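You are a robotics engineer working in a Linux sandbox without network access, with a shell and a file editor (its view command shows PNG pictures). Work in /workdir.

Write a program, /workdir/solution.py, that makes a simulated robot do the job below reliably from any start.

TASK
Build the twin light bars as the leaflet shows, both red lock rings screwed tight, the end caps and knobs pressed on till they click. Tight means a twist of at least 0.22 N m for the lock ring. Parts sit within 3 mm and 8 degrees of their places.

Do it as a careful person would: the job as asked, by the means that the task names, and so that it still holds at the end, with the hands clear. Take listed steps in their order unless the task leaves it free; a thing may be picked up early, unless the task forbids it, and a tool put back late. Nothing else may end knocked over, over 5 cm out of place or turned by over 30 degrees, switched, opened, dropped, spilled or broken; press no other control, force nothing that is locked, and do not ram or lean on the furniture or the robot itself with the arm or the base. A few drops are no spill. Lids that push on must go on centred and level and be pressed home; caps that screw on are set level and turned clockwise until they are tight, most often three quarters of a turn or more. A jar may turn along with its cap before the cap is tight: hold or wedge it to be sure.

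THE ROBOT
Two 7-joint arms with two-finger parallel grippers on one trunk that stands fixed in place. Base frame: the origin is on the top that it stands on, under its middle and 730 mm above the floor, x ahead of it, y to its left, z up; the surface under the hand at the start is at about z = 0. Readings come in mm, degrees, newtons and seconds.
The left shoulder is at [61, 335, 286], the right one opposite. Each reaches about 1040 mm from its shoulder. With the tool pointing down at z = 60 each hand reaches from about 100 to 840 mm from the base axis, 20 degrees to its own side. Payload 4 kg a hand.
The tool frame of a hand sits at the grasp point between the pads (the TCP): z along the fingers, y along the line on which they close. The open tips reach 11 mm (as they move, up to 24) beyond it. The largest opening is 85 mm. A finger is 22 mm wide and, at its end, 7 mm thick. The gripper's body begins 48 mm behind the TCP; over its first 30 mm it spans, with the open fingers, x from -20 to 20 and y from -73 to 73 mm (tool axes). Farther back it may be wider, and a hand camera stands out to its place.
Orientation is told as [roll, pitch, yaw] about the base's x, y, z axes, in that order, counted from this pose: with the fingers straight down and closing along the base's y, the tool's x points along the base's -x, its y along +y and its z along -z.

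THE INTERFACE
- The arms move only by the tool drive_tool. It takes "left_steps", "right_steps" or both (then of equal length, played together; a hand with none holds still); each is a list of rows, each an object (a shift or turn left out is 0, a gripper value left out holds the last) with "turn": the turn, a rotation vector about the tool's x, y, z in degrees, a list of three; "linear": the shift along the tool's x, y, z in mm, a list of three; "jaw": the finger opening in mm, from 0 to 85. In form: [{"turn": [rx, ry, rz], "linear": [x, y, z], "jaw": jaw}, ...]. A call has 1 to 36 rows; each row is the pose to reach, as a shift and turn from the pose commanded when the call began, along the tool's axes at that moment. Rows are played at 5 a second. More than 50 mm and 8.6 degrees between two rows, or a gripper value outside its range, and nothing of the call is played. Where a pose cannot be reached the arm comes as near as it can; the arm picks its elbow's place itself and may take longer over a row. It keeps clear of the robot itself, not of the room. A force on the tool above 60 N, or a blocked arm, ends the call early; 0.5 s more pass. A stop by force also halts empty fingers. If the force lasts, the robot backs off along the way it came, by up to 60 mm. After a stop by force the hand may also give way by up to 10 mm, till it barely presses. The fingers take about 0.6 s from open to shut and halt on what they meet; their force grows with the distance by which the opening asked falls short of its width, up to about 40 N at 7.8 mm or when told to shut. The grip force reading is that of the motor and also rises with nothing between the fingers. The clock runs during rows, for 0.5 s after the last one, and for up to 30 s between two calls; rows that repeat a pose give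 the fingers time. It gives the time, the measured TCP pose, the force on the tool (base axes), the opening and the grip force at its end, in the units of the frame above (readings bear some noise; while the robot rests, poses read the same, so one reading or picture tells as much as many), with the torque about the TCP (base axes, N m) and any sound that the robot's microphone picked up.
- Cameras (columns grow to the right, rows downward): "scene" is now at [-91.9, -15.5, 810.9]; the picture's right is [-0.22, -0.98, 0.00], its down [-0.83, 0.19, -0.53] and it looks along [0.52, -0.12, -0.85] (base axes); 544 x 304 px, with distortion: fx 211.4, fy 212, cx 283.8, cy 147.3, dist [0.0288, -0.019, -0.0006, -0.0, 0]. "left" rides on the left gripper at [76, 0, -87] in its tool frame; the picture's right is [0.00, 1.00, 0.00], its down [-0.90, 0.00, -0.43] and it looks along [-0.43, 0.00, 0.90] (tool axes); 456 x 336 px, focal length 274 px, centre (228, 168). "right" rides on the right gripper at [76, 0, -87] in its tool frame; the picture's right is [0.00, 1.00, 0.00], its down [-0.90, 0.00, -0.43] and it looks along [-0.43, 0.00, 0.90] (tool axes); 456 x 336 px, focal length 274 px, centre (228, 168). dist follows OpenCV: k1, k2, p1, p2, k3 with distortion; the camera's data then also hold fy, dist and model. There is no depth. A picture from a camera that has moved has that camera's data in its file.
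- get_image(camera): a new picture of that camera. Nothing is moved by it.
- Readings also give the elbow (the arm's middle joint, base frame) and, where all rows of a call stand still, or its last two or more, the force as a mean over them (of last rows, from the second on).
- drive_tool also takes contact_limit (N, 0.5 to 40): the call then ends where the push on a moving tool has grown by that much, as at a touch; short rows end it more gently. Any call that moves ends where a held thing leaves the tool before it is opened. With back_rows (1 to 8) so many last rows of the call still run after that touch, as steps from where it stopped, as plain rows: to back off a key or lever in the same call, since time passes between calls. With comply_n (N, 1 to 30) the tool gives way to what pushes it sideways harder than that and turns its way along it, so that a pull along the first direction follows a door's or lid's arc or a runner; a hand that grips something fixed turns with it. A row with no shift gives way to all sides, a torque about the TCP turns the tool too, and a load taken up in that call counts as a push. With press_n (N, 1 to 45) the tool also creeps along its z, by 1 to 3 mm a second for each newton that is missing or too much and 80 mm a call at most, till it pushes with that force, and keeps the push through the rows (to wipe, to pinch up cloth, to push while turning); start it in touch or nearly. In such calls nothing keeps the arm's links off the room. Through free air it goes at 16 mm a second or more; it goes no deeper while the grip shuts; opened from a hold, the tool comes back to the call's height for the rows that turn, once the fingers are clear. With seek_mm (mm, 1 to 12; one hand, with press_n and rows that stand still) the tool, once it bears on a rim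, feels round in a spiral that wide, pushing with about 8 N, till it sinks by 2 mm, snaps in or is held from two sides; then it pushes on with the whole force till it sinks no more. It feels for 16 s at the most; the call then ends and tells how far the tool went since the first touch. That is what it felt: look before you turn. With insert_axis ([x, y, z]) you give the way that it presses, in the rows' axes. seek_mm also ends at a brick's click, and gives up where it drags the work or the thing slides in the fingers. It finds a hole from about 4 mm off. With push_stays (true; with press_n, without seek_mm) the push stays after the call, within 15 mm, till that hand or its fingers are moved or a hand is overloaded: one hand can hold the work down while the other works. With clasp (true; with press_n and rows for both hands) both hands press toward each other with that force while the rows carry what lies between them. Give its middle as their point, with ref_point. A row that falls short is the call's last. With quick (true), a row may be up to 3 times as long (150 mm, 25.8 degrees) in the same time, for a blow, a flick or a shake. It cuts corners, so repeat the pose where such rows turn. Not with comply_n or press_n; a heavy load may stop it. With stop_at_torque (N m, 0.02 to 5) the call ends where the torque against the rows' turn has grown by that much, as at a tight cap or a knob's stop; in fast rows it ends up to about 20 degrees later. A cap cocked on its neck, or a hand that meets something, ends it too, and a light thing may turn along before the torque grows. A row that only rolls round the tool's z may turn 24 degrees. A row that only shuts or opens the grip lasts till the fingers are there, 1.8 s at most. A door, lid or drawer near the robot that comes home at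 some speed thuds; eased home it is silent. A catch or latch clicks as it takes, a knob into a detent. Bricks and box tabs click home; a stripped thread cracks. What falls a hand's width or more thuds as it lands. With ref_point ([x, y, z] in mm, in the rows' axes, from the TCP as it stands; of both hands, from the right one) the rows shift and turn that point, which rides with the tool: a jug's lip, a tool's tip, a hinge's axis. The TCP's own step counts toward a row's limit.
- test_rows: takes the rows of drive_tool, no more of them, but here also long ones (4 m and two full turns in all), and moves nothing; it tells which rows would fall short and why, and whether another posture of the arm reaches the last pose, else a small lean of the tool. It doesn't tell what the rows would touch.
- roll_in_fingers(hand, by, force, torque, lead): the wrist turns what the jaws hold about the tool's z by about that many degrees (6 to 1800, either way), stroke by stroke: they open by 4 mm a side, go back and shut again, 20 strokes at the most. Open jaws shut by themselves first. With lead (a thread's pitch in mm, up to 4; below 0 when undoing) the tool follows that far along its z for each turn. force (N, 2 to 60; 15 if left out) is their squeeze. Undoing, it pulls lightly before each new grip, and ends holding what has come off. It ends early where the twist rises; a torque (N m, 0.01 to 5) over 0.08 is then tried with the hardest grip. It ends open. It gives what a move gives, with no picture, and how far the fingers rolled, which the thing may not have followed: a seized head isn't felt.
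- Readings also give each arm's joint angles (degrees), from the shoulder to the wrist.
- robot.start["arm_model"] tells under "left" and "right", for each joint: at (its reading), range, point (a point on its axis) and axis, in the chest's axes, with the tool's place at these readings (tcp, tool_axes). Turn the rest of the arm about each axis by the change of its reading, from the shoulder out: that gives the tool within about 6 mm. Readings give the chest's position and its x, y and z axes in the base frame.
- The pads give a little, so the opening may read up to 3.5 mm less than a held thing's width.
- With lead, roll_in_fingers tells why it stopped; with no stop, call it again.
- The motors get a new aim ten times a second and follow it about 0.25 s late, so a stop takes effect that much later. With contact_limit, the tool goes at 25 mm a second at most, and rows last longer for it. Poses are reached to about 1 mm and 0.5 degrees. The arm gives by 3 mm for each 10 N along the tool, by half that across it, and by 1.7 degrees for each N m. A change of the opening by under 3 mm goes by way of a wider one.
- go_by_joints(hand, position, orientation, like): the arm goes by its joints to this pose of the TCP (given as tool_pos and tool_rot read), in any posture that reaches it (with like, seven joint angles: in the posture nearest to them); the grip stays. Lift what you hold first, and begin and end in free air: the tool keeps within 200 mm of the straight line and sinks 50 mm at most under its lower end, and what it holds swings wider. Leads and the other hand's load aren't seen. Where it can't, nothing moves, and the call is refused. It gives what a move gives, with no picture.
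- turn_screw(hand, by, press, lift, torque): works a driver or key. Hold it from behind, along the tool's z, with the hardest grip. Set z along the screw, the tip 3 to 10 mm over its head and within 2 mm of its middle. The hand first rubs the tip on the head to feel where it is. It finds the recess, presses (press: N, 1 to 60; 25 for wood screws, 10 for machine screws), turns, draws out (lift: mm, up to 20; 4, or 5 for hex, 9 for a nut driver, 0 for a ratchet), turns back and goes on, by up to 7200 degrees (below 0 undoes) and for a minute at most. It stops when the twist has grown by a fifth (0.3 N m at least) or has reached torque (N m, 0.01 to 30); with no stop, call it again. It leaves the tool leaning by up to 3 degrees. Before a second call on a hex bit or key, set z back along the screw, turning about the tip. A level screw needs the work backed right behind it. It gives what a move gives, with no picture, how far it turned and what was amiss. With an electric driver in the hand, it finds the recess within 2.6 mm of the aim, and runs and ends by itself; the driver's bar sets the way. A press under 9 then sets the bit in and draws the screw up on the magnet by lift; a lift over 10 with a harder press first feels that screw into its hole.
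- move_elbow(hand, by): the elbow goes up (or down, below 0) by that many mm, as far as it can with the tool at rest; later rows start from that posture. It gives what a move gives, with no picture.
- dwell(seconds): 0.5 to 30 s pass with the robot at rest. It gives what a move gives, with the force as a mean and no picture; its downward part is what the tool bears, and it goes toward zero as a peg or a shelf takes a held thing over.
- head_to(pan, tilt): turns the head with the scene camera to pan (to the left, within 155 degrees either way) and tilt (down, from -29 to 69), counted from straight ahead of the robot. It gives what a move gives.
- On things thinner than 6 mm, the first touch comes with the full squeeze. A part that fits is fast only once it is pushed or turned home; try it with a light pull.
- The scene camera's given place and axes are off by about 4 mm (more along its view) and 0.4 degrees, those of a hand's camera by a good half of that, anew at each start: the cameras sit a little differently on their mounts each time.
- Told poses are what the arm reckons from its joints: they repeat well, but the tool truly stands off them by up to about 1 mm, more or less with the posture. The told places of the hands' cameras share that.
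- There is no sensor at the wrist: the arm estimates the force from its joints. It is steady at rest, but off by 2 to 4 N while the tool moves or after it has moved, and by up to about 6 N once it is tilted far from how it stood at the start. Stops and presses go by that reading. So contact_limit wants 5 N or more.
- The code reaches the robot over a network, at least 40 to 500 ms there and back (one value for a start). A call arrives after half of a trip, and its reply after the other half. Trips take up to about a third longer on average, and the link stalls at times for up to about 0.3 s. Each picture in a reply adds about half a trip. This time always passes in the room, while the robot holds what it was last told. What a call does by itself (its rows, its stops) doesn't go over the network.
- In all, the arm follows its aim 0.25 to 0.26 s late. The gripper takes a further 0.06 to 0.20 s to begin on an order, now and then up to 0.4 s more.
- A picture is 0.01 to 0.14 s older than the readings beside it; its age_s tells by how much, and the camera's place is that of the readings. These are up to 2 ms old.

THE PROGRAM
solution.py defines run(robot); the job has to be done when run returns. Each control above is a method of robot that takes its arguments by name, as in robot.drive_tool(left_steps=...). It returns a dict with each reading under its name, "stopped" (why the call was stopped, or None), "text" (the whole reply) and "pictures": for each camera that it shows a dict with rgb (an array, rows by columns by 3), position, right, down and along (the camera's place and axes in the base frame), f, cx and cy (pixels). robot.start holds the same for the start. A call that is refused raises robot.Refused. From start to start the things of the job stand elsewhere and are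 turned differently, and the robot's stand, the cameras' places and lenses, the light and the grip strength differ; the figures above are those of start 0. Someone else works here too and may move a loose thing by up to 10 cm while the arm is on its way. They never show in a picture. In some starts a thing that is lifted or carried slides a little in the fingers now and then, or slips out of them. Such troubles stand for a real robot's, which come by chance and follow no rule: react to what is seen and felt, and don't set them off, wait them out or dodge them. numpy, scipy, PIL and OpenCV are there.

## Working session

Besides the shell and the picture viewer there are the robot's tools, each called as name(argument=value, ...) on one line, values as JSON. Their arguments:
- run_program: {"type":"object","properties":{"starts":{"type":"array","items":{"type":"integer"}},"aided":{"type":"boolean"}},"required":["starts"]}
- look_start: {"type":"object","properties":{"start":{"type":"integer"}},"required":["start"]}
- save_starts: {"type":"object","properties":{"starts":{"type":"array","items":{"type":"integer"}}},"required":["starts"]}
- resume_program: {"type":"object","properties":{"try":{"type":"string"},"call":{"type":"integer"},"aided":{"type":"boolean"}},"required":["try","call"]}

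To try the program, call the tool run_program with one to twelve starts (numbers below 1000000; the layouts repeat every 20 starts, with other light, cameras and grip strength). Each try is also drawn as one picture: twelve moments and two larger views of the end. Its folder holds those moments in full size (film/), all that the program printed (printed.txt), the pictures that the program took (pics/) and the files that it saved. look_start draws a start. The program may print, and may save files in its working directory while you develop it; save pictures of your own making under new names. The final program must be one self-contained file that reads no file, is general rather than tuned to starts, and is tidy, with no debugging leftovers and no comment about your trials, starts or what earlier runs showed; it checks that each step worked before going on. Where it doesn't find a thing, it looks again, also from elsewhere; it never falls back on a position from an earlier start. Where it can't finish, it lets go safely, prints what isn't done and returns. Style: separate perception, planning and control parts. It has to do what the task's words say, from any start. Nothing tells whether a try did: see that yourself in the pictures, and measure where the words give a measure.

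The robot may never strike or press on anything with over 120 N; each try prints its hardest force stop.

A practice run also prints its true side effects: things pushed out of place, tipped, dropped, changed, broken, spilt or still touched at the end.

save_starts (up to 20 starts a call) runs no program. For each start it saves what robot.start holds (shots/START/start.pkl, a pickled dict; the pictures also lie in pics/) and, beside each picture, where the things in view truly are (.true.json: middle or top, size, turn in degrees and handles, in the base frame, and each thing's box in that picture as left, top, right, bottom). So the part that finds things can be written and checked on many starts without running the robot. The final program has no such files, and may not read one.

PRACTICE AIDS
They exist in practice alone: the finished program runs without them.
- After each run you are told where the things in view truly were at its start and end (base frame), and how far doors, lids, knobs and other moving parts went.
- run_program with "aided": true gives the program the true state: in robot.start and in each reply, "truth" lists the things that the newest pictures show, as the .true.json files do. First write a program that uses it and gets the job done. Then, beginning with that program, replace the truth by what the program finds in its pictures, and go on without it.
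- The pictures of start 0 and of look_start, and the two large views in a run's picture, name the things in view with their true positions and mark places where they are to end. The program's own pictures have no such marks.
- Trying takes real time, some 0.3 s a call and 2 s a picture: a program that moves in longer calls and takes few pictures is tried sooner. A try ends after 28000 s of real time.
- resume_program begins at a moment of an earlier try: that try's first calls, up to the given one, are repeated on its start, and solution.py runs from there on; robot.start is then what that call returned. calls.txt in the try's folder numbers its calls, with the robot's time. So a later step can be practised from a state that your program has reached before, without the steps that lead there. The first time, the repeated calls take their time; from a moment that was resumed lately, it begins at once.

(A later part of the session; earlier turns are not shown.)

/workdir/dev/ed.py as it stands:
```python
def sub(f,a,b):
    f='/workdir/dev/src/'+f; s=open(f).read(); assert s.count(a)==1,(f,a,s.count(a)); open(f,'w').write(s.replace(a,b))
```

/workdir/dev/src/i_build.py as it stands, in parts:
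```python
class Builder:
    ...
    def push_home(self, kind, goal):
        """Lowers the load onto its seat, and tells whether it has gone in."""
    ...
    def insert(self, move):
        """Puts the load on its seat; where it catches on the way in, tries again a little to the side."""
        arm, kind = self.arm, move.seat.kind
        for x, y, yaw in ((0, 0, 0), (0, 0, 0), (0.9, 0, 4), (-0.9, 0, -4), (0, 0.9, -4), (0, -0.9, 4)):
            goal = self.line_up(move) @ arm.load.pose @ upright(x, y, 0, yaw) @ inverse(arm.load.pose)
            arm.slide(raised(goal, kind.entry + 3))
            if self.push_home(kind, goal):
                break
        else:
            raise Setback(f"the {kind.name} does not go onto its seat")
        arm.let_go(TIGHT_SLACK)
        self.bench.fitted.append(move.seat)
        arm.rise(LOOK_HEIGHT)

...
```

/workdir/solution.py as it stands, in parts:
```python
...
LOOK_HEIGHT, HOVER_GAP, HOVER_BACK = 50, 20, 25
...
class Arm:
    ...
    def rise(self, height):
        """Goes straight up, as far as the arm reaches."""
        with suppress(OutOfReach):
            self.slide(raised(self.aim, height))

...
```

```bash
cd /workdir/dev; cat src/e_depth.py src/f_reach.py
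```

```text
def cells_of(points):
    cells = np.round((points[..., :2] - CORNER) / CELL).astype(np.int32)
    return np.clip(cells, 0, np.array(GRID.shape[:2]) - 1)


def disc(radius):
    reach = int(radius / CELL)
    return np.uint8(length(np.indices((2 * reach + 1,) * 2).T - reach) <= reach + 0.3)


def stamp(heights, hull, height):
    """Sets the cells under a convex hull to a height."""
    cv2.fillConvexPoly(heights, cv2.convexHull(np.int32(cells_of(hull)[:, ::-1])), float(height))


def hulls_of(parts):
    return [hull for part in parts for hull in part.hulls()]


def heights_of(parts):
    """A map of how high the parts stand."""
    heights = np.full(GRID.shape[:2], BARE, np.float32)
    for hull in sorted(hulls_of(parts), key=lambda hull: hull[:, 2].max()):
        stamp(heights, hull, hull[:, 2].max())
    return heights


def shape_of(parts):
    shapes = [part.kind.shape.placed(part.pose) for part in parts]
    return sum(shapes[1:], shapes[0])


def unblocked(view, target, others):
    """A view without whatever of the others stands between the camera and the target."""
    core = (0.8 * target.points + 0.2 * target.middle)[::3]
    hulls = []
    for other in others:
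        points, eye = (carry(inverse(other.pose), place) for place in (core, view.pose[:3, 3]))
        hulls += [carry(other.pose, solid.corners) for solid in other.kind.shape.solids
                  if other is not target and solid.hides(points, eye).any() and not solid.contains(points).any()]
    return view.without(hulls)


class Bench:
    """What is known of the table: the plinth, the parts on and around it, and the heights of all else."""

    def __init__(self):
        self.plinth = None
        self.fitted, self.loose = [], []
        self.clutter = heights_of([])
        self.work_area = np.zeros(GRID.shape[:2], np.uint8)
        self.last_seen = {}

    def built(self):
        return [self.plinth] + [seat.placed(self.plinth.pose) for seat in self.fitted] if self.plinth else []

    def known(self):
        return self.built() + self.loose

    def assembly(self):
        """The plinth and everything that is fitted to it, as one part."""
        return Part(replace(PLINTH, shape=shape_of([Part(PLINTH, np.eye(4))] + self.fitted)), self.plinth.pose)

    def below(self, seat):
        """The fitted parts that this seat stands on."""
        return [other for other in self.fitted if apart(other.pose, seat.pose) < 1]

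    def lacking(self, kind):
        """How many parts of a kind are neither fitted nor known to be loose."""
        return sum(part.kind is kind for part in SEATS) - sum(part.kind is kind for part in self.fitted + self.loose)

    def forget(self, part):
        """Takes a part off the list of the loose ones, and keeps its place as one to look for it."""
        self.last_seen[part.kind] = part.middle
        if part in self.loose:
            self.loose.remove(part)

    def ceiling(self, kind):
        """A map of how high a stray part may reach; it isn't sought far away, among other things or on the robot."""
        near = CELL * ndimage.distance_transform_edt(self.work_area == 0) < 160
        heaps, _ = ndimage.label(cv2.morphologyEx(np.uint8(self.clutter > 0), cv2.MORPH_CLOSE, disc(40)))
        foreign = (heaps > 0) & (np.bincount(heaps.ravel())[heaps] > (80 / CELL) ** 2)
        free = ~foreign & (length(GRID[:, :, None] - COLUMNS).min(2) > COLUMN_RADIUS - 10)
        return (cv2.dilate(heights_of(self.known()), disc(10)).clip(0) + kind.height + 11) * (near & free)

    # ---- From views of the whole table

    def find_plinth(self, rounds):
        """Finds the bare plinth in the best of some rounds of pictures, and tells whether it did."""
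        best = best_of(fit for views in rounds for fit in search(views, PLINTH, 0))
        note("plinth found", round(best.score, 2))  #DEV
        self.plinth = Part(PLINTH, best.pose) if best.score > PLINTH.clarity else None
        return self.plinth is not None

    def calibrate(self, views):
        """Gives the camera's true place on the hand, from views of the bare plinth from several sides."""
        def mount(values):
            return CAMERA_MOUNT @ pose_of(values[:3], values[3:6])

        def plinth(values):
            return self.plinth.pose @ upright(values[6], values[7], 0, values[8])

        fit = fit_edges(views, PLINTH.shape, lambda values, view: inverse(view.tool @ mount(values)) @ plinth(values),
                        (3, 3, 4, 0.5, 0.5, 0.5, 5, 5, 3), reaches=(8, 8, 6, 4, 3, 2, 2, 1.5, 1.5))
        note("mount", fit.values, round(fit.support, 2))  #DEV
        if fit.support < 0.5:
            return None
        self.plinth.pose = plinth(fit.values)
        return mount(fit.values)

    def take_stock(self, views):
        """Finds the parts that stand on the table, the tall ones first as they may hide the others."""
        self.loose = []
        for kind in KINDS:
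            for fit in search([view.without(hulls_of(self.known()), 1) for view in views], kind, self.lacking(kind)):
                if fit.score > 0.25: note("found" if self.lacking(kind) and fit.score > kind.clarity else "spare", kind.name, fit.pose[:3, 3], round(fit.score, 2))  #DEV
                alone = all(apart(fit.pose, part.pose) > 18 for part in self.loose)
                if self.lacking(kind) and fit.score > kind.clarity and alone:
                    self.loose.append(Part(kind, fit.pose))
        stamp(self.work_area, np.vstack(hulls_of(self.known())), 1)

    def map_clutter(self, rounds):
        """Takes the heights of everything that is no part of the kit."""
        for first, *others in zip(*rounds):
            points = raised_points([first.without(hulls_of(self.known()), 6), *others])
            np.maximum.at(self.clutter, tuple(cells_of(points).T), points[:, 2])
        self.clutter = cv2.morphologyEx(self.clutter, cv2.MORPH_CLOSE, disc(20))

    def still_there(self, views, part):
        seeing = [unblocked(view, part, self.known()) for view in showing(views, part)]
        if not part.stands: note("still there", part.kind.name, part.pose[:3, 3], len(seeing), round(fit_part(seeing, part, (1, 1, 0, 0, 0, 0), (3, 2, 2)).score, 2))  #DEV
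        return fit_part(seeing, part, (1, 1, 0, 0, 0, 0), (3, 2, 2)).score >= 0.85 * part.kind.clarity

    def review(self, views):
        """Follows the plinth if it was moved, and forgets the loose parts that are no longer in their places."""
        whole = self.assembly()
        fit = best_of(settle(views, whole, play=12))
        if fit.score < 2 * PLINTH.clarity:
            fit = best_of([fit] + search(views, whole.kind, 0))
        note("review plinth", fit.pose[:2, 3] - whole.pose[:2, 3], round(fit.score, 2))  #DEV
        if fit.score > 1.5 * PLINTH.clarity:
            self.plinth.pose = fit.pose
        for part in list(self.loose):
            if not (part.stands and self.still_there(views, part)):
                note("review gone", part.kind.name, part.pose[:3, 3])  #DEV
                self.forget(part)

    def in_doubt(self, views, seat):
        """Whether this is the top part of a tower, which nothing holds down, and the views don't bear it out."""
        on_top = seat.kind in (STICK, TUBE) and self.below(seat)[-1:] == [seat]
        return on_top and not self.still_there(views, seat.placed(self.plinth.pose))

    def suspects(self, views, first_views, kind):
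        """Places to look closely for a missing part: where it may stand, and where its colours have appeared."""
        views = [view.without(hulls_of(self.known()[1:]), 1) for view in views]
        changes = [view.changed_since(first) for view, first in zip(views, first_views)]
        ceiling = self.ceiling(kind)
        rankings = [likely_spots(changes, patch, LEVELS, ceiling) for patch in kind.patches]
        standing = [Part(kind, fit.pose) for fit in search(views, kind, 24) if fit.score > 0.7 * kind.clarity]
        spots = [part.middle for part in standing if ceiling[tuple(cells_of(part.middle))] and self.overlap(part) < 0.3]
        for rank in range(self.lacking(kind) + 2):
            spots += [ranking[rank] for ranking in rankings if rank < len(ranking)]
        for spot in (self.last_seen.get(kind, self.plinth.middle), self.plinth.middle):
            spots.append(np.append(spot[:2], max(ceiling[tuple(cells_of(spot))] - kind.height, 10)))
        note("suspects", kind.name, *np.round(spots).astype(int))  #DEV
        return [spot for i, spot in enumerate(spots) if all(length(spot - other) > 30 for other in spots[:i])]

    # ---- From close views

    def overlap(self, part):
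        """The share of a supposed part that lies within things already known; the battery may lie in its well."""
        if part.kind is BATTERY:
            return 0
        points = carry(part.pose, np.vstack([points for _, points in part.kind.patches]))
        inside = [solid.contains(carry(inverse(other.pose), points))
                  for other in self.known() for solid in other.kind.shape.solids]
        return np.any(inside, axis=0).mean()

    def rests(self, part):
        """Whether a supposed part comes down to the table or to something known."""
        under = cv2.dilate(heights_of(self.known()), disc(5))[tuple(cells_of(part.points).T)]
        return -5 < part.points[:, 2].min() < max(under.max(), 0) + 5

    def identify(self, views, kind, spot):
        """Looks for a part that lies in any way near a spot, and lists it as loose if it is there."""
        reach = int((45 + kind.extent) / CELL)
        window = tuple(slice(max(cell - reach, 0), cell + reach) for cell in cells_of(spot))
        for place in likely_spots(views, kind.patches[0], LEVELS, self.ceiling(kind)[window], GRID[window])[:4]:
            poses = tumbled_guesses(views, kind, place)
            if len(poses) == 0 or self.overlap(Part(kind, poses[0])) > 0.6:
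                continue
            fit = fit_tumbled([unblocked(view, Part(kind, poses[0]), self.known()) for view in views], kind, poses)
            part = Part(kind, fit.pose)
            if kind is TUBE and lean_of(part.pose) > 90:
                part.pose = part.pose @ turned_about(kind.middle, (180, 0, 0))
            note("identify", kind.name, part.middle, "lean", round(lean_of(part.pose)), round(fit.support, 2), round(fit.colour, 2), "overlap", round(self.overlap(part), 2), round(fit.score, 2))  #DEV
            plausible = self.overlap(part) < 0.3 and self.rests(part) and len(showing(views, part)) > 1
            if plausible and fit.score > 0.75 * kind.clarity:
                if part.stands:
                    part.pose = upright(*part.middle[:2], 0, yaw_of(part.pose))
                for view in views: view.fits.append((kind.name, part.pose))  #DEV
                for hull in part.hulls():
                    stamp(self.clutter, hull, BARE)
                self.loose.append(part)
                return True
        return False

    def locate(self, view, part):
        """Brings a loose part's pose up to date, and tells how well it is seen: from 1 up, plainly."""
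        fits = settle([unblocked(view, part, self.known())], part, play=90 if part.stands else 6)
        if part.kind is WHITE_KNOB:  # in the hand's shadow it is the table's grey; faint edges in its known place do
            fits[0].support *= 1.6
        fit = max(fits, key=lambda fit: fit.support * (3 + fit.colour))
        plainness = fit.support / (0.8 * part.kind.clarity)
        if part.kind is ADAPTER and part.stands:
            fit.pose = turned_to_peg(view, fit.pose)
        note("locate", part.kind.name, fit.pose[:3, 3], fit.pose[:2, 3] - part.pose[:2, 3], round(angle_between(fit.pose, part.pose)), round(fit.colour, 2), round(fit.support, 2))  #DEV
        view.fits.append((part.kind.name, fit.pose))  #DEV
        if plainness > 1:
            part.pose = fit.pose
        return plainness

    def follow_plinth(self, view):
        """Brings the plinth's pose up to date, and tells whether it is seen."""
        view = unblocked(view, self.plinth, self.loose)
        fit = fit_pose([view], self.assembly().kind.shape, self.plinth.pose, (3, 3, 0, 0, 0, 1))
        note("plinth", fit.pose[:2, 3] - self.plinth.pose[:2, 3], round(yaw_of(fit.pose), 2), round(fit.support, 2))  #DEV
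        view.fits.append(("plinth", fit.pose))  #DEV
        if fit.support > LEAST_SUPPORT:
            self.plinth.pose = fit.pose
        return fit.support > LEAST_SUPPORT

    def sight(self, view, seat):
        """Where a seat is, by the plinth and by the parts right under it; None if the plinth isn't seen."""
        if not self.follow_plinth(view):
            return None
        if not self.below(seat):
            return self.plinth.pose @ seat.pose
        fit = fit_pose([unblocked(view, self.plinth, self.loose)], shape_of(self.below(seat)[-2:]), self.plinth.pose,
                       (1, 1, 0, 0, 0, 0), reaches=(3, 2, 1.5, 1.5))
        note("tower", fit.pose[:2, 3] - self.plinth.pose[:2, 3], round(fit.support, 2))  #DEV
        view.fits += [(p.kind.name, fit.pose @ p.pose) for p in self.below(seat)[-2:]]  #DEV
        return (fit if fit.support > LEAST_SUPPORT else self.plinth).pose @ seat.pose

    def check_seat(self, view, seat):
        """Lists a part as fitted or not by whether it is seen on its seat, and gives the gap under it."""
        kind, place = seat.kind, self.plinth.pose @ seat.pose
        best = max((fit_part([view], Part(kind, raised(place, gap)), (0.3, 0.3, 3, 0, 0, 0), (4, 3, 2, 2, 1.5))
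                    for gap in (0, 5, 10)), key=lambda fit: fit.support)
        note("seated", kind.name, best.pose[:3, 3] - place[:3, 3], round(best.colour, 2), round(best.support, 2))  #DEV
        view.fits.append((kind.name, best.pose))  #DEV
        seen = best.support > LEAST_SUPPORT and best.score > 0.6 * kind.clarity
        gap = best.pose[2, 3] - place[2, 3] if seen else np.inf
        if seat in self.fitted:
            self.fitted.remove(seat)
            self.forget(Part(kind, place))
        if gap < SEATED + (THREAD_LENGTH if kind is RING else kind.entry * kind.clicks):
            self.fitted.append(seat)
        return gap


# =============================================================================
# Planning
# =============================================================================

SIDES = {"left": 1, "right": -1}
SHOULDER = np.array([60.0, 330, 286])
UPPER_ARM, FOREARM, WRIST_TO_TCP = 421.0, 314.5, 309.5

# Tool poses (x, y, z, yaw, tilt) of the left arm; the right arm's are their mirror images.
LOOKOUTS = ((340, 270, 310, 125, -10), (290, 40, 310, 140, -10), (400, 170, 310, 80, 0), (440, 210, 310, 25, 0),
            (330, 80, 310, 0, 0), (440, 60, 380, 10, -25), (430, 390, 380, 15, -25))
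FAR_LOOKOUTS = ((350, -150, 310, 40, 30), (300, -150, 310, 60, 20), (400, -150, 380, 80, 40), (440, -100, 380, 100, 40),
                (440, -250, 380, 100, 40), (200, -200, 380, 140, 40), (350, -150, 310, 240, -10))
STEREO_STEPS = ((0, 0), (45, 0), (0, -45))
PARKED, PARKED_JOINTS = (380, 470, 370, 120, 0), [-88, 21, -88, 90, 21, 89, 60]
PARKED_WIDE = (270, 610, 420, 150, 0)


def tool_pose(x, y, z, yaw, tilt=0.0):
    """The tool pointing down, then tilted about its closing line (camera upward)."""
    return upright(x, y, z, yaw) @ pose_of(turn=(0, tilt, 0)) @ DOWN


def own_side(side, x, y, z, yaw, tilt):
    return tool_pose(x, SIDES[side] * y, z, SIDES[side] * yaw, tilt)


def shoulder_of(side):
    return SHOULDER * (1, SIDES[side], 1)


def wrist_of(tool):
    return tool[:3, 3] - WRIST_TO_TCP * tool[:3, 2]


def straightened(tool, elbow):
    """The tool swung about the wrist, part of the way toward the forearm's line and never lower."""
    forearm = wrist_of(tool) - elbow
    swung = turned_about(wrist_of(tool), 45 * np.cross(tool[:3, 2], forearm / length(forearm))) @ tool
    return raised(swung, max(tool[2, 3] - swung[2, 3], 0))


class Posture:
    """An arm with its elbow up and its tool at a pose."""

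    def __init__(self, side, tool):
        self.wrist = wrist_of(tool)
        line = self.wrist - shoulder_of(side)
        self.span = length(line)
        line /= self.span
        level = length(line[:2])
        ahead = np.array([line[0], line[1], 0]) / level
        self.bearing = np.degrees(np.arccos(ahead[0]))
        self.out = SIDES[side] * np.array([-ahead[1], ahead[0], 0])
        self.up = (0, 0, level) - line[2] * ahead
        span = min(max(self.span, 150), 730)
        along = (UPPER_ARM ** 2 - FOREARM ** 2 + span ** 2) / (2 * span)
        upper_arm = along * line + np.sqrt(UPPER_ARM ** 2 - along ** 2) * self.up
        self.elbow = shoulder_of(side) + upper_arm
        self.lead = upper_arm @ ahead  # near zero, the shoulder may flip over
        forearm = (self.wrist - self.elbow) / length(self.wrist - self.elbow)
        in_tool = forearm @ tool[:3, :3]
        inward = forearm[2] * ahead - (0, 0, forearm @ ahead)
        self.bend, self.roll, self.twist = np.degrees(np.arctan2(
            (length(in_tool[:2]), -SIDES[side] * in_tool[1], tool[:3, 2] @ self.out),
            (in_tool[2], in_tool[0], tool[:3, 2] @ inward)))

    def swivel(self, elbow):
        """The angle by which an elbow has swung outward from the raised one."""
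        return np.degrees(np.arctan2((elbow - self.wrist) @ self.out, (elbow - self.wrist) @ self.up))

    def strain(self):
        """A cost for how near the arm is to its limits; infinite beyond them."""
        used = np.array([(self.span - 660) / 60, (300 - self.span) / 45, (90 - self.lead) / 130, (self.bend - 98) / 16,
                         (20 - self.bend) / 21, (abs(self.roll) - 120) / 48, (abs(self.twist) - 90) / 50,
                         (self.bearing - 95) / 30]).clip(0)
        return 2 * used @ used + self.span / 1000 + abs(self.roll) / 500 if used.max() < 1 else np.inf

    def forearm_points(self):
        return (np.linspace(self.wrist, self.elbow, 8)[:, None] + dots(45, -25)).reshape(-1, 3)


def lean_and_yaw(tool):
    """Splits a tool's orientation into a turn about the vertical and a lean after it."""
    axis = np.cross(tool[:3, 2], (0, 0, 1))
    lean = axis / (length(axis) + 1e-12) * lean_of(tool @ DOWN)
    return lean, yaw_of(pose_of(turn=-lean) @ tool @ DOWN)


def line_between(start, goal, stride, full_turns=0):
    """Poses from start to goal, at most a stride and a row's turn apart."""
    (lean, yaw), (end_lean, end_yaw) = lean_and_yaw(start), lean_and_yaw(goal)
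    shift, turn = goal[:3, 3] - start[:3, 3], wrapped(end_yaw - yaw) + 360 * full_turns
    count = int(max(length(shift) / stride, (abs(turn) + length(end_lean - lean)) / 8.3)) + 1
    return [pose_of(start[:3, 3] + share * shift, lean + share * (end_lean - lean))
            @ upright(yaw=yaw + share * turn) @ DOWN for share in np.arange(1, count + 1) / count]


def route_between(side, start, goal, full_turns):
    """Poses from start to goal that go round the arm's own column."""
    def radial(pose):
        return (wrist_of(pose) - shoulder_of(side)) * (1, 1, 0)

    least = min(length(radial(start)), length(radial(goal)), 380)
    return [start] + [shifted(pose, radial(pose) * max(least / length(radial(pose)) - 1, 0))
                      for pose in line_between(start, goal, 32, full_turns)]


def roll_after(side, poses):
    """How far the wrist is wound up once the tool has gone through these poses."""
    return abs(np.unwrap([Posture(side, pose).roll for pose in poses], period=360)[-1])
```

```bash
cd /workdir; ls runs | tail -12; cat dev/seq.py; cat dev/slide_hook.py; d=$(ls -d runs/050*1007*); grep -n -E "STEP|push|SETBACK|plinth |hook|SLIDE|reply" $d/notes.txt | head -90 | cut -c1-170
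```

```text
047_start703
047_start704
047_start705
047_start706
048_start701
049_start701
050_start1002
050_start1007
050_start1010
050_start1012
050_start1015
050_start701
import sys,glob
L=[l.split() for l in open(glob.glob('/workdir/runs/'+sys.argv[1])[0]+'/calls.txt')]
s=''
for l in L:
    c={'drive_tool':'d','get_image':'I','test_rows':'T','go_by_joints':'J','roll_in_fingers':'R'}[l[3]]
    if c=='T': s+=f'\n{l[0]}({l[1]}):'
    s+=c
print(s)


_init=Builder.__init__; _pick=Builder.pick; _follow=follow_load; _advance=Builder.advance
def _new_init(self,robot):
    global RNG,HIDE,KNOCK
    RNG=np.random.default_rng(int(abs(sum(robot.start['left_tool_pos']))*10)+SEED)
    HIDE=set(RNG.choice([0,1,3,5,7,8,9,10,11,12,13,14,15],3,replace=False)); KNOCK={int(RNG.choice([7,8,11,12,9,13]))}
    note('DROP plan',HIDE,KNOCK); _init(self,robot)
def _new_pick(self,move):
    _pick(self,move)
    if move.seat and SEATS.index(move.seat) in HIDE:
        HIDE.remove(SEATS.index(move.seat)); d=RNG.uniform(7,17); note('DROP hidden slide',move.part.kind.name,d)
        self.arm.load.pose=raised(self.arm.load.pose,-d); self.arm.load.hidden=True
def follow_load(view,load):
    if getattr(load,'hidden',False) and sys._getframe(1).f_code.co_name=='watch_load': return True
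    return _follow(view,load)
def _new_advance(self):
    seat=self.seats_left()[0]; done=_advance(self)
    if done and SEATS.index(seat) in KNOCK:
        KNOCK.clear(); arm=self.arm; tool=self.come_over(seat); arm.slide(tool); arm.set_jaw(0); arm.load=grip_on(seat.kind)
        move=self.planner.put_down(arm.side,arm.load); self.go(raised(move.release,1)); arm.let_go(16); arm.rise(120)
        note('DROP taken off',seat.kind.name,(move.release@move.load.pose)[:3,3])
    return done
Builder.__init__=_new_init; Builder.pick=_new_pick; Builder.advance=_new_advance
2:    41 plinth found 0.34
27:    49 STEP battery pack 171.8
33:    52 plinth [ 0.1 -0.8] -93.67 0.89
36:    53 push 0.3 []
38:    54 STEP white knob 223.9
44:    57 plinth [-0.  -0.2] -93.75 0.77
47:    58 reply stopped in row 11 (right hand): the force on the tool changed by as much as was asked; the comm ['snap'] [ 0.6 -0.2  3.4]
48:    58 push 0.6 ['snap']
50:    59 STEP blue knob 250.2
56:    62 plinth [0.1 0.9] -93.65 0.77
59:    63 reply stopped in row 11 (left hand): the force on the tool changed by as much as was asked; the comma ['snap'] [1.2 0.7 0. ]
60:    63 push -0.2 ['snap']
62:    64 STEP foot adapter 285.6
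69:    67 plinth [ 0.1 -0.7] -93.77 0.82
73:    68 push 0.5 []
75:    69 STEP foot adapter 323.7
82:    72 plinth [-0.5  0.3] -93.59 0.86
86:    73 push -0.5 []
88:    74 STEP lock ring 361.2
94:    77 plinth [ 0.5 -0.2] -93.72 0.75
97:    78 push 16.3 []
98:    79 plinth [-1.1  0.1] -93.3 0.69
101:    80 push 16.9 []
102:    81 plinth [-0.5  0.6] -94.18 0.11
103:    81 SETBACK the seat of the lock ring is not seen
108:    100 review plinth [-4.1 13.1] 0.6
114:    103 plinth [ 0.4 -0.2] -93.19 0.59
118:    104 push 0.1 []
119:    105 plinth [-0.2  0.1] -93.06 0.74
122:    105 reply the twist at the wrist rose to the torque asked for [] [ 0.2 -0.8 -0.1]
125:    106 STEP lock ring 654.8
131:    109 plinth [-0.6  0.6] -92.91 0.7
135:    110 push -0.5 []
136:    111 plinth [ 0.1 -0.1] -92.85 0.83
139:    111 reply the twist at the wrist rose to the torque asked for [] [-1.6  0.5 -0.4]
142:    112 STEP light stick 785.5
149:    115 plinth [ 0.3 -0.2] -93.0 0.67
153:    116 push -7.4 []
155:    117 plinth [-0.1 -0.1] -93.0 0.67
159:    118 push -7.5 []
161:    119 plinth [ 0.2 -0. ] -92.97 0.67
165:    120 push -7.6 []
167:    121 plinth [-0.   0.1] -92.95 0.68
171:    122 push -7.8 []
173:    123 plinth [ 0. -0.] -92.96 0.66
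177:    124 push -7.9 []
179:    125 plinth [-0.  -0.1] -93.0 0.68
183:    126 push -8.0 []
184:    126 SETBACK the light stick does not go onto its seat
188:    145 review plinth [-0.1  0.1] 0.69
194:    148 plinth [0.2 0.1] -92.93 0.67
198:    149 push -7.5 []
200:    150 plinth [0.1 0.3] -92.98 0.68
204:    151 push -7.8 []
206:    152 plinth [-0.2 -0.2] -93.0 0.68
210:    153 push -7.7 []
212:    154 plinth [0.1 0. ] -92.99 0.67
216:    155 push -7.6 []
218:    156 plinth [-0.3 -0.1] -92.93 0.68
222:    157 push -7.8 []
224:    158 plinth [0.2 0.1] -93.0 0.67
228:    159 push -7.7 []
229:    159 SETBACK the light stick does not go onto its seat
233:    178 review plinth [-0.1 -0.1] 0.7
239:    181 plinth [0.2 0.2] -92.99 0.67
243:    182 push -7.2 []
245:    183 plinth [-0.1 -0.1] -92.96 0.66
249:    184 push -7.4 []
251:    185 plinth [0.1 0.1] -92.98 0.66
255:    186 push -7.6 []
257:    187 plinth [-0.1 -0.2] -92.98 0.66
261:    188 push -7.8 []
263:    189 plinth [0.1 0.3] -92.98 0.67
267:    190 push -7.6 []
269:    191 plinth [-0.2 -0.1] -92.99 0.67
273:    192 push -7.7 []
274:    192 SETBACK the light stick does not go onto its seat
278:    211 review plinth [ 0.  -0.2] 0.66
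284:    214 plinth [0.1 0.1] -92.98 0.68
288:    215 push -7.2 []
290:    216 plinth [0.2 0.2] -93.0 0.68
294:    217 push -7.5 []
296:    218 plinth [-0.1 -0.2] -92.95 0.68
300:    219 push -7.6 []
302:    220 plinth [0.1 0.1] -92.95 0.68
306:    221 push -7.8 []
308:    222 plinth [-0.2  0.1] -92.98 0.68
312:    223 push -7.6 []
314:    224 plinth [-0.  -0.2] -92.98 0.67
318:    225 push -7.8 []
```

```bash
cd /workdir/dev; python3 - <<'E'
from ed import sub
sub('i_build.py', """            if self.push_home(kind, goal):
                break
        else:""", """            if self.push_home(kind, goal):
                break
            arm.rise(kind.entry + HOVER_GAP)
        else:""")
E
./mkfinal.sh; grep -nE "DEV|BLIND|note\(|truth|open\(|pickle" ../solution.py; rm -rf src_v7; cp -r src src_v7; cp ../solution.py solution_v7.py; free -m; df -h /workdir | tail -1
```

```text
1954 ../solution.py
unused: []
long: []
               total        used        free      shared  buff/cache   available
Mem:            3984         457        3367          13         440        3527
Swap:              0           0           0
/dev/vda        252G  9.6G   72G  12% /
```

run_program(starts=[707,708,709,710,711,712,713])

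```text
start 707: the program ran to its end; ended at 1140 s after 486 calls; force stops 0; side effects: none; picture: runs/051_start707/film.png
truly, at the start (base frame, mm): light bar plinth middle [345.0, -35.0, 24.0], turned -94.0 degrees; foot adapter middle [232.0, 260.0, 13.0], turned -82.0 degrees; light stick middle [446.0, -45.0, 54.0], turned 147.0 degrees; diffuser tube middle [487.0, 128.0, 39.0], turned 129.0 degrees; light stick middle [486.0, 215.0, 54.0], turned -164.0 degrees; diffuser tube middle [488.0, 26.0, 39.0], turned -126.0 degrees; foot adapter middle [249.0, -346.0, 13.0], turned 138.0 degrees; light stick middle [450.0, -186.0, 54.0], turned 53.0 degrees; diffuser tube middle [481.0, -111.0, 39.0], turned 94.0 degrees; light stick middle [446.0, -251.0, 54.0], turned 153.0 degrees; diffuser tube middle [213.0, -143.0, 39.0], turned -41.0 degrees; battery pack middle [190.0, -66.0, 15.0], turned 53.0 degrees; lock ring middle [157.0, 233.0, 8.0], turned 1.0 degrees; end cap middle [309.0, 232.0, 10.0], turned -142.0 degrees; blue knob middle [395.0, 229.0, 8.0], turned 130.0 degrees; lock ring middle [171.0, -221.0, 8.0], turned 123.0 degrees
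truly, at the end (base frame, mm): light bar plinth middle [345.0, -35.0, 24.0], turned -94.0 degrees; light stick middle [351.0, 60.0, 108.0], turned 179.0 degrees; diffuser tube middle [351.0, 60.0, 205.0], turned 114.0 degrees; light stick middle [351.0, 60.0, 204.0], turned 177.0 degrees; diffuser tube middle [351.0, 59.0, 109.0], turned -130.0 degrees; diffuser tube middle [339.0, -129.0, 205.0], turned 101.0 degrees; light stick middle [339.0, -129.0, 204.0], turned 176.0 degrees; diffuser tube middle [338.0, -130.0, 109.0], turned -24.0 degrees; battery pack middle [362.0, -36.0, 27.0], turned 86.0 degrees; lock ring middle [352.0, 60.0, 39.0], turned 29.0 degrees; end cap middle [339.0, -129.0, 256.0], turned -176.0 degrees; blue knob middle [322.0, -5.0, 37.0], turned 144.0 degrees; lock ring middle [339.0, -130.0, 39.0], turned 130.0 degrees; end cap middle [351.0, 60.0, 256.0], turned -86.0 degrees; white knob middle [319.0, -61.0, 37.0], turned 115.0 degrees; side grip middle [490.0, 500.0, 45.0], turned -90.0 degrees
Setback: the lock ring is not where it was.
The twin light bars are built.

start 708: the program ran to its end; ended at 929 s after 431 calls; force stops 0; side effects: none; picture: runs/051_start708/film.png
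truly, at the start (base frame, mm): light bar plinth middle [345.0, -10.0, 24.0], turned -90.0 degrees; foot adapter middle [382.0, 173.0, 13.0], turned 109.0 degrees; light stick middle [59.0, 190.0, 54.0], turned 173.0 degrees; diffuser tube middle [178.0, 299.0, 39.0], turned 97.0 degrees; light stick middle [248.0, 175.0, 54.0], turned -166.0 degrees; diffuser tube middle [463.0, -26.0, 39.0], turned 47.0 degrees; foot adapter middle [258.0, -27.0, 13.0], turned 39.0 degrees; light stick middle [108.0, -153.0, 54.0], turned 13.0 degrees; diffuser tube middle [352.0, -247.0, 39.0], turned 111.0 degrees; light stick middle [299.0, -298.0, 54.0], turned -90.0 degrees; diffuser tube middle [437.0, -92.0, 39.0], turned 38.0 degrees; battery pack middle [209.0, 56.0, 15.0], turned 135.0 degrees; lock ring middle [449.0, 124.0, 8.0], turned -7.0 degrees; end cap middle [254.0, -98.0, 10.0], turned -162.0 degrees; blue knob middle [199.0, -25.0, 8.0], turned -9.0 degrees; lock ring middle [412.0, -193.0, 8.0], turned -77.0 degrees
truly, at the end (base frame, mm): light bar plinth middle [345.0, -10.0, 24.0], turned -90.0 degrees; light stick middle [346.0, 85.0, 204.0], turned 90.0 degrees; diffuser tube middle [346.0, -104.0, 205.0], turned -162.0 degrees; light stick middle [346.0, 85.0, 108.0], turned -180.0 degrees; diffuser tube middle [346.0, 84.0, 109.0], turned 47.0 degrees; light stick middle [346.0, -105.0, 108.0], turned 0.0 degrees; diffuser tube middle [346.0, 84.0, 205.0], turned 150.0 degrees; light stick middle [346.0, -105.0, 204.0], turned -91.0 degrees; diffuser tube middle [346.0, -104.0, 109.0], turned 48.0 degrees; battery pack middle [362.0, -9.0, 27.0], turned 90.0 degrees; lock ring middle [345.0, 85.0, 39.0], turned -31.0 degrees; end cap middle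 [346.0, 85.0, 256.0], turned -62.0 degrees; blue knob middle [320.0, 18.0, 37.0], turned 21.0 degrees; lock ring middle [345.0, -105.0, 39.0], turned -73.0 degrees; end cap middle [346.0, -105.0, 256.0], turned -47.0 degrees; white knob middle [320.0, -38.0, 37.0], turned 77.0 degrees
The twin light bars are built.

start 709: the program ran to its end; ended at 1071 s after 490 calls; force stops 0; side effects: none; picture: runs/051_start709/film.png
truly, at the start (base frame, mm): light bar plinth middle [295.0, 40.0, 24.0], turned -90.0 degrees; foot adapter middle [237.0, 210.0, 13.0], turned 37.0 degrees; light stick middle [423.0, 91.0, 54.0], turned -27.0 degrees; diffuser tube middle [160.0, 20.0, 39.0], turned 154.0 degrees; light stick middle [201.0, 157.0, 54.0], turned -57.0 degrees; diffuser tube middle [225.0, 335.0, 39.0], turned 58.0 degrees; foot adapter middle [131.0, -121.0, 13.0], turned -174.0 degrees; light stick middle [416.0, 10.0, 54.0], turned -17.0 degrees; diffuser tube middle [378.0, -231.0, 39.0], turned 40.0 degrees; light stick middle [372.0, 61.0, 54.0], turned 178.0 degrees; diffuser tube middle [432.0, -291.0, 39.0], turned -32.0 degrees; battery pack middle [292.0, -177.0, 15.0], turned 46.0 degrees; lock ring middle [295.0, 249.0, 8.0], turned -91.0 degrees; end cap middle [409.0, 158.0, 10.0], turned -79.0 degrees; blue knob middle [183.0, 73.0, 8.0], turned 81.0 degrees; lock ring middle [179.0, -295.0, 8.0], turned 7.0 degrees
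truly, at the end (base frame, mm): light bar plinth middle [295.0, 40.0, 24.0], turned -90.0 degrees; light stick middle [295.0, -54.0, 204.0], turned -89.0 degrees; diffuser tube middle [294.0, 136.0, 109.0], turned 143.0 degrees; diffuser tube middle [294.0, -54.0, 205.0], turned -71.0 degrees; light stick middle [295.0, -54.0, 108.0], turned -91.0 degrees; diffuser tube middle [294.0, -54.0, 109.0], turned 70.0 degrees; light stick middle [294.0, 136.0, 108.0], turned -179.0 degrees; diffuser tube middle [293.0, 136.0, 205.0], turned 18.0 degrees; battery pack middle [312.0, 41.0, 27.0], turned -90.0 degrees; lock ring middle [295.0, 135.0, 39.0], turned -117.0 degrees; end cap middle [295.0, -54.0, 256.0], turned -109.0 degrees; blue knob middle [270.0, 68.0, 37.0], turned 21.0 degrees; lock ring middle [295.0, -55.0, 39.0], turned -36.0 degrees; end cap middle [294.0, 136.0, 256.0], turned -130.0 degrees; white knob middle [270.0, 12.0, 37.0], turned 76.0 degrees; side grip middle [440.0, 488.0, 45.0], turned -90.0 degrees
Setback: the light stick has slid in the fingers.
The twin light bars are built.

start 710: the program ran to its end; ended at 1038 s after 427 calls; force stops 0; side effects: none; picture: runs/051_start710/film.png
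truly, at the start (base frame, mm): light bar plinth middle [348.0, 51.0, 24.0], turned -92.0 degrees; foot adapter middle [254.0, 133.0, 13.0], turned -114.0 degrees; light stick middle [379.0, 298.0, 54.0], turned 100.0 degrees; diffuser tube middle [448.0, 261.0, 39.0], turned 22.0 degrees; light stick middle [461.0, 201.0, 54.0], turned -6.0 degrees; diffuser tube middle [476.0, 62.0, 39.0], turned -27.0 degrees; foot adapter middle [455.0, -101.0, 13.0], turned 72.0 degrees; light stick middle [138.0, 63.0, 54.0], turned -51.0 degrees; diffuser tube middle [335.0, -264.0, 39.0], turned -3.0 degrees; light stick middle [477.0, -18.0, 54.0], turned -177.0 degrees; diffuser tube middle [248.0, -9.0, 39.0], turned 2.0 degrees; battery pack middle [209.0, -187.0, 15.0], turned 124.0 degrees; lock ring middle [251.0, 343.0, 8.0], turned 166.0 degrees; end cap middle [168.0, 155.0, 10.0], turned 72.0 degrees; blue knob middle [191.0, 18.0, 8.0], turned -160.0 degrees; lock ring middle [395.0, -258.0, 8.0], turned 70.0 degrees
truly, at the end (base frame, mm): light bar plinth middle [348.0, 50.0, 24.0], turned -92.0 degrees; light stick middle [351.0, 145.0, 204.0], turned 88.0 degrees; diffuser tube middle [352.0, 145.0, 109.0], turned 0.0 degrees; light stick middle [351.0, 146.0, 108.0], turned 0.0 degrees; diffuser tube middle [350.0, 145.0, 205.0], turned -28.0 degrees; light stick middle [346.0, -45.0, 204.0], turned -1.0 degrees; diffuser tube middle [346.0, -45.0, 205.0], turned 36.0 degrees; light stick middle [345.0, -45.0, 108.0], turned -90.0 degrees; diffuser tube middle [345.0, -45.0, 109.0], turned -10.0 degrees; battery pack middle [365.0, 50.0, 27.0], turned 88.0 degrees; lock ring middle [345.0, -45.0, 39.0], turned 101.0 degrees; end cap middle [346.0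, -45.0, 256.0], turned 40.0 degrees; blue knob middle [324.0, 79.0, 37.0], turned 177.0 degrees; lock ring middle [351.0, 145.0, 39.0], turned 103.0 degrees; end cap middle [351.0, 145.0, 256.0], turned 156.0 degrees; white knob middle [322.0, 23.0, 37.0], turned 110.0 degrees
The twin light bars are built.

start 711: the program ran to its end; ended at 920 s after 431 calls; force stops 0; side effects: none; picture: runs/051_start711/film.png
truly, at the start (base frame, mm): light bar plinth middle [345.0, 60.0, 24.0], turned -90.0 degrees; foot adapter middle [197.0, 102.0, 13.0], turned -71.0 degrees; light stick middle [432.0, 104.0, 54.0], turned 57.0 degrees; diffuser tube middle [210.0, 362.0, 39.0], turned 85.0 degrees; light stick middle [125.0, 191.0, 54.0], turned 107.0 degrees; diffuser tube middle [329.0, 283.0, 39.0], turned -30.0 degrees; foot adapter middle [400.0, -161.0, 13.0], turned 168.0 degrees; light stick middle [265.0, -260.0, 54.0], turned 72.0 degrees; diffuser tube middle [463.0, -121.0, 39.0], turned 111.0 degrees; light stick middle [386.0, -258.0, 54.0], turned 37.0 degrees; diffuser tube middle [155.0, -174.0, 39.0], turned -94.0 degrees; battery pack middle [441.0, 294.0, 15.0], turned -21.0 degrees; lock ring middle [468.0, 186.0, 8.0], turned 83.0 degrees; end cap middle [466.0, -41.0, 10.0], turned 134.0 degrees; blue knob middle [483.0, 85.0, 8.0], turned -49.0 degrees; lock ring middle [232.0, -94.0, 8.0], turned 75.0 degrees
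truly, at the end (base frame, mm): light bar plinth middle [345.0, 61.0, 24.0], turned -90.0 degrees; light stick middle [344.0, 156.0, 108.0], turned 92.0 degrees; diffuser tube middle [345.0, -35.0, 205.0], turned 116.0 degrees; light stick middle [344.0, 156.0, 204.0], turned -179.0 degrees; diffuser tube middle [344.0, 156.0, 205.0], turned -49.0 degrees; light stick middle [345.0, -34.0, 204.0], turned 90.0 degrees; diffuser tube middle [343.0, 156.0, 109.0], turned 141.0 degrees; light stick middle [345.0, -34.0, 108.0], turned 89.0 degrees; diffuser tube middle [345.0, -34.0, 109.0], turned -63.0 degrees; battery pack middle [362.0, 61.0, 27.0], turned -90.0 degrees; lock ring middle [344.0, 156.0, 39.0], turned -174.0 degrees; end cap middle [344.0, 156.0, 256.0], turned 155.0 degrees; blue knob middle [320.0, 88.0, 37.0], turned 101.0 degrees; lock ring middle [346.0, -34.0, 39.0], turned 77.0 degrees; end cap middle [345.0, -34.0, 256.0], turned -74.0 degrees; white knob middle [320.0, 32.0, 37.0], turned 48.0 degrees
The twin light bars are built.

start 712: the program ran to its end; ended at 1069 s after 487 calls; force stops 0; side effects: none; picture: runs/051_start712/film.png
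truly, at the start (base frame, mm): light bar plinth middle [342.0, 21.0, 24.0], turned -91.0 degrees; foot adapter middle [148.0, -198.0, 13.0], turned 123.0 degrees; light stick middle [474.0, -24.0, 54.0], turned 33.0 degrees; diffuser tube middle [186.0, 358.0, 39.0], turned -116.0 degrees; light stick middle [251.0, -23.0, 54.0], turned -123.0 degrees; diffuser tube middle [217.0, 76.0, 39.0], turned -72.0 degrees; foot adapter middle [427.0, 101.0, 13.0], turned 80.0 degrees; light stick middle [104.0, -127.0, 54.0], turned 168.0 degrees; diffuser tube middle [168.0, -267.0, 39.0], turned -115.0 degrees; light stick middle [445.0, -88.0, 54.0], turned -131.0 degrees; diffuser tube middle [256.0, -223.0, 39.0], turned -151.0 degrees; battery pack middle [107.0, 152.0, 15.0], turned 76.0 degrees; lock ring middle [458.0, 232.0, 8.0], turned 73.0 degrees; end cap middle [443.0, 46.0, 10.0], turned -131.0 degrees; blue knob middle [184.0, 184.0, 8.0], turned -152.0 degrees; lock ring middle [265.0, -374.0, 8.0], turned 174.0 degrees
truly, at the end (base frame, mm): light bar plinth middle [342.0, 20.0, 24.0], turned -91.0 degrees; light stick middle [344.0, 115.0, 204.0], turned 89.0 degrees; diffuser tube middle [341.0, -75.0, 205.0], turned -107.0 degrees; light stick middle [344.0, 115.0, 108.0], turned -88.0 degrees; diffuser tube middle [343.0, 115.0, 109.0], turned -82.0 degrees; diffuser tube middle [344.0, 115.0, 205.0], turned 154.0 degrees; diffuser tube middle [340.0, -74.0, 109.0], turned -131.0 degrees; battery pack middle [360.0, 20.0, 27.0], turned 89.0 degrees; lock ring middle [344.0, 115.0, 39.0], turned 13.0 degrees; end cap middle [344.0, 115.0, 256.0], turned -132.0 degrees; blue knob middle [318.0, 49.0, 37.0], turned 127.0 degrees; lock ring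 middle [341.0, -75.0, 39.0], turned -151.0 degrees; end cap middle [341.0, -75.0, 256.0], turned 93.0 degrees; white knob middle [317.0, -7.0, 37.0], turned -164.0 degrees; side grip middle [490.0, 500.0, 45.0], turned -90.0 degrees; side grip middle [490.0, 438.0, 45.0], turned -90.0 degrees
Setback: the light stick slipped out of the fingers.
The twin light bars are built.

start 713: the program ran to its end; ended at 916 s after 428 calls; force stops 0; side effects: none; picture: runs/051_start713/film.png
truly, at the start (base frame, mm): light bar plinth middle [424.0, -29.0, 24.0], turned -91.0 degrees; foot adapter middle [276.0, -93.0, 13.0], turned -21.0 degrees; light stick middle [209.0, 193.0, 54.0], turned -32.0 degrees; diffuser tube middle [439.0, 193.0, 39.0], turned -138.0 degrees; light stick middle [352.0, 254.0, 54.0], turned -74.0 degrees; diffuser tube middle [483.0, 254.0, 39.0], turned -171.0 degrees; foot adapter middle [260.0, -296.0, 13.0], turned 30.0 degrees; light stick middle [510.0, -282.0, 54.0], turned -118.0 degrees; diffuser tube middle [368.0, -245.0, 39.0], turned -31.0 degrees; light stick middle [285.0, -171.0, 54.0], turned 171.0 degrees; diffuser tube middle [344.0, -83.0, 39.0], turned -100.0 degrees; battery pack middle [282.0, 108.0, 15.0], turned 151.0 degrees; lock ring middle [172.0, 320.0, 8.0], turned -113.0 degrees; end cap middle [248.0, 267.0, 10.0], turned -38.0 degrees; blue knob middle [214.0, 107.0, 8.0], turned 67.0 degrees; lock ring middle [424.0, -358.0, 8.0], turned -69.0 degrees
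truly, at the end (base frame, mm): light bar plinth middle [424.0, -29.0, 24.0], turned -91.0 degrees; light stick middle [426.0, 65.0, 204.0], turned -1.0 degrees; diffuser tube middle [426.0, 65.0, 109.0], turned -150.0 degrees; light stick middle [426.0, 65.0, 108.0], turned -90.0 degrees; diffuser tube middle [426.0, 66.0, 205.0], turned 167.0 degrees; light stick middle [421.0, -124.0, 108.0], turned 179.0 degrees; diffuser tube middle [421.0, -124.0, 205.0], turned -22.0 degrees; light stick middle [421.0, -125.0, 204.0], turned 179.0 degrees; diffuser tube middle [421.0, -124.0, 109.0], turned -101.0 degrees; battery pack middle [441.0, -29.0, 27.0], turned 89.0 degrees; lock ring middle [421.0, -124.0, 39.0], turned -60.0 degrees; end cap middle [421.0, -125.0, 256.0], turned -78.0 degrees; blue knob middle [399.0, -1.0, 37.0], turned 7.0 degrees; lock ring middle [426.0, 66.0, 39.0], turned -37.0 degrees; end cap middle [426.0, 65.0, 256.0], turned -109.0 degrees; white knob middle [398.0, -57.0, 37.0], turned -113.0 degrees
The twin light bars are built.
```

View /workdir/runs/051_start712/film.png

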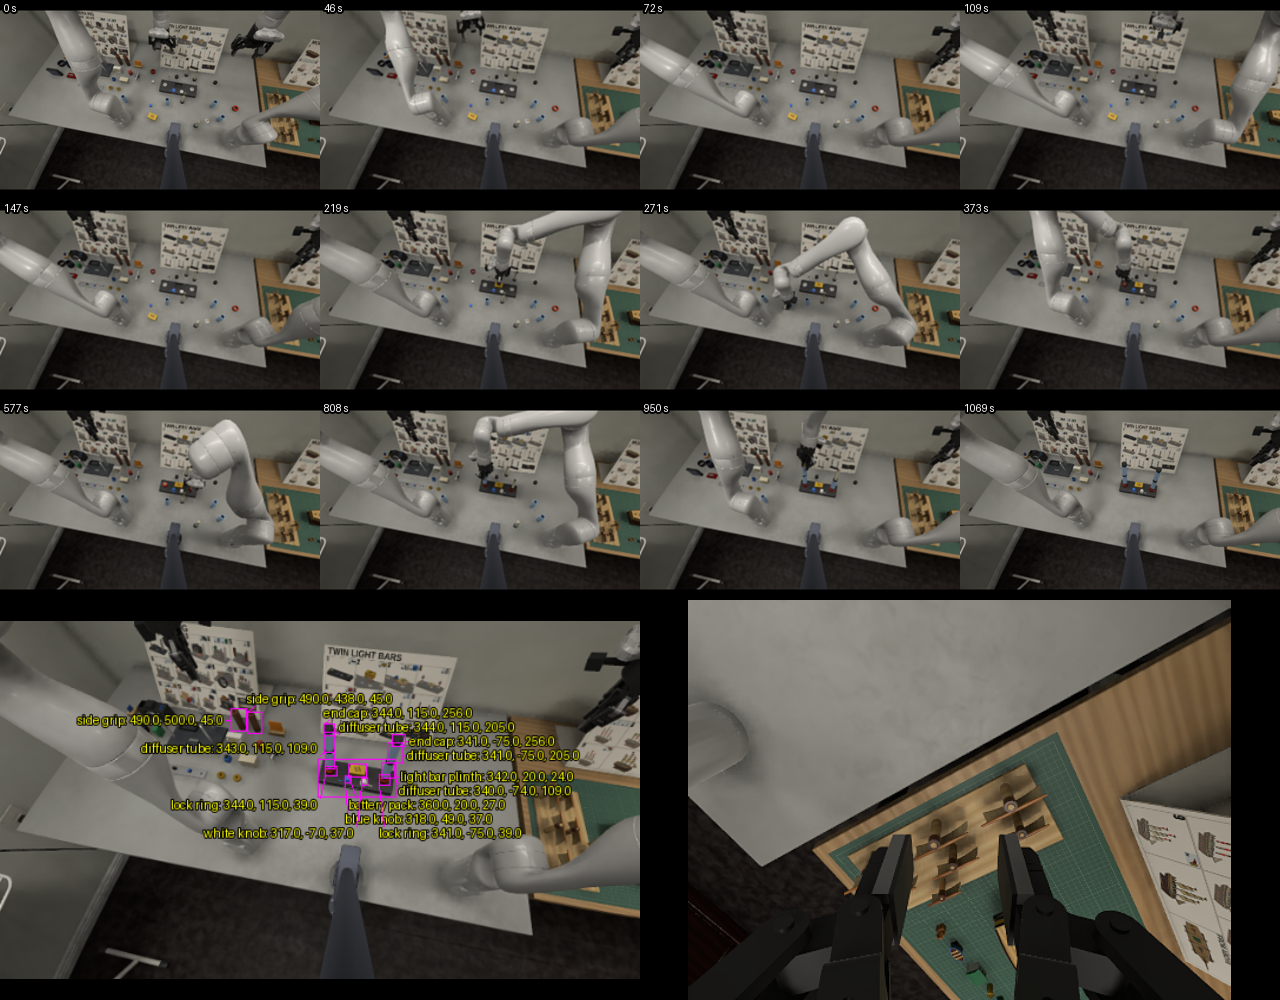

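```bash
cd /workdir; ls runs/051_start712; ls runs/051_start712/film
```

```text
calls.txt
film
film.png
pics
printed.txt
solution.py
00_0s.png
01_46s.png
02_72s.png
03_109s.png
04_147s.png
05_219s.png
06_271s.png
07_373s.png
08_577s.png
09_808s.png
10_950s.png
11_1069s.png
```

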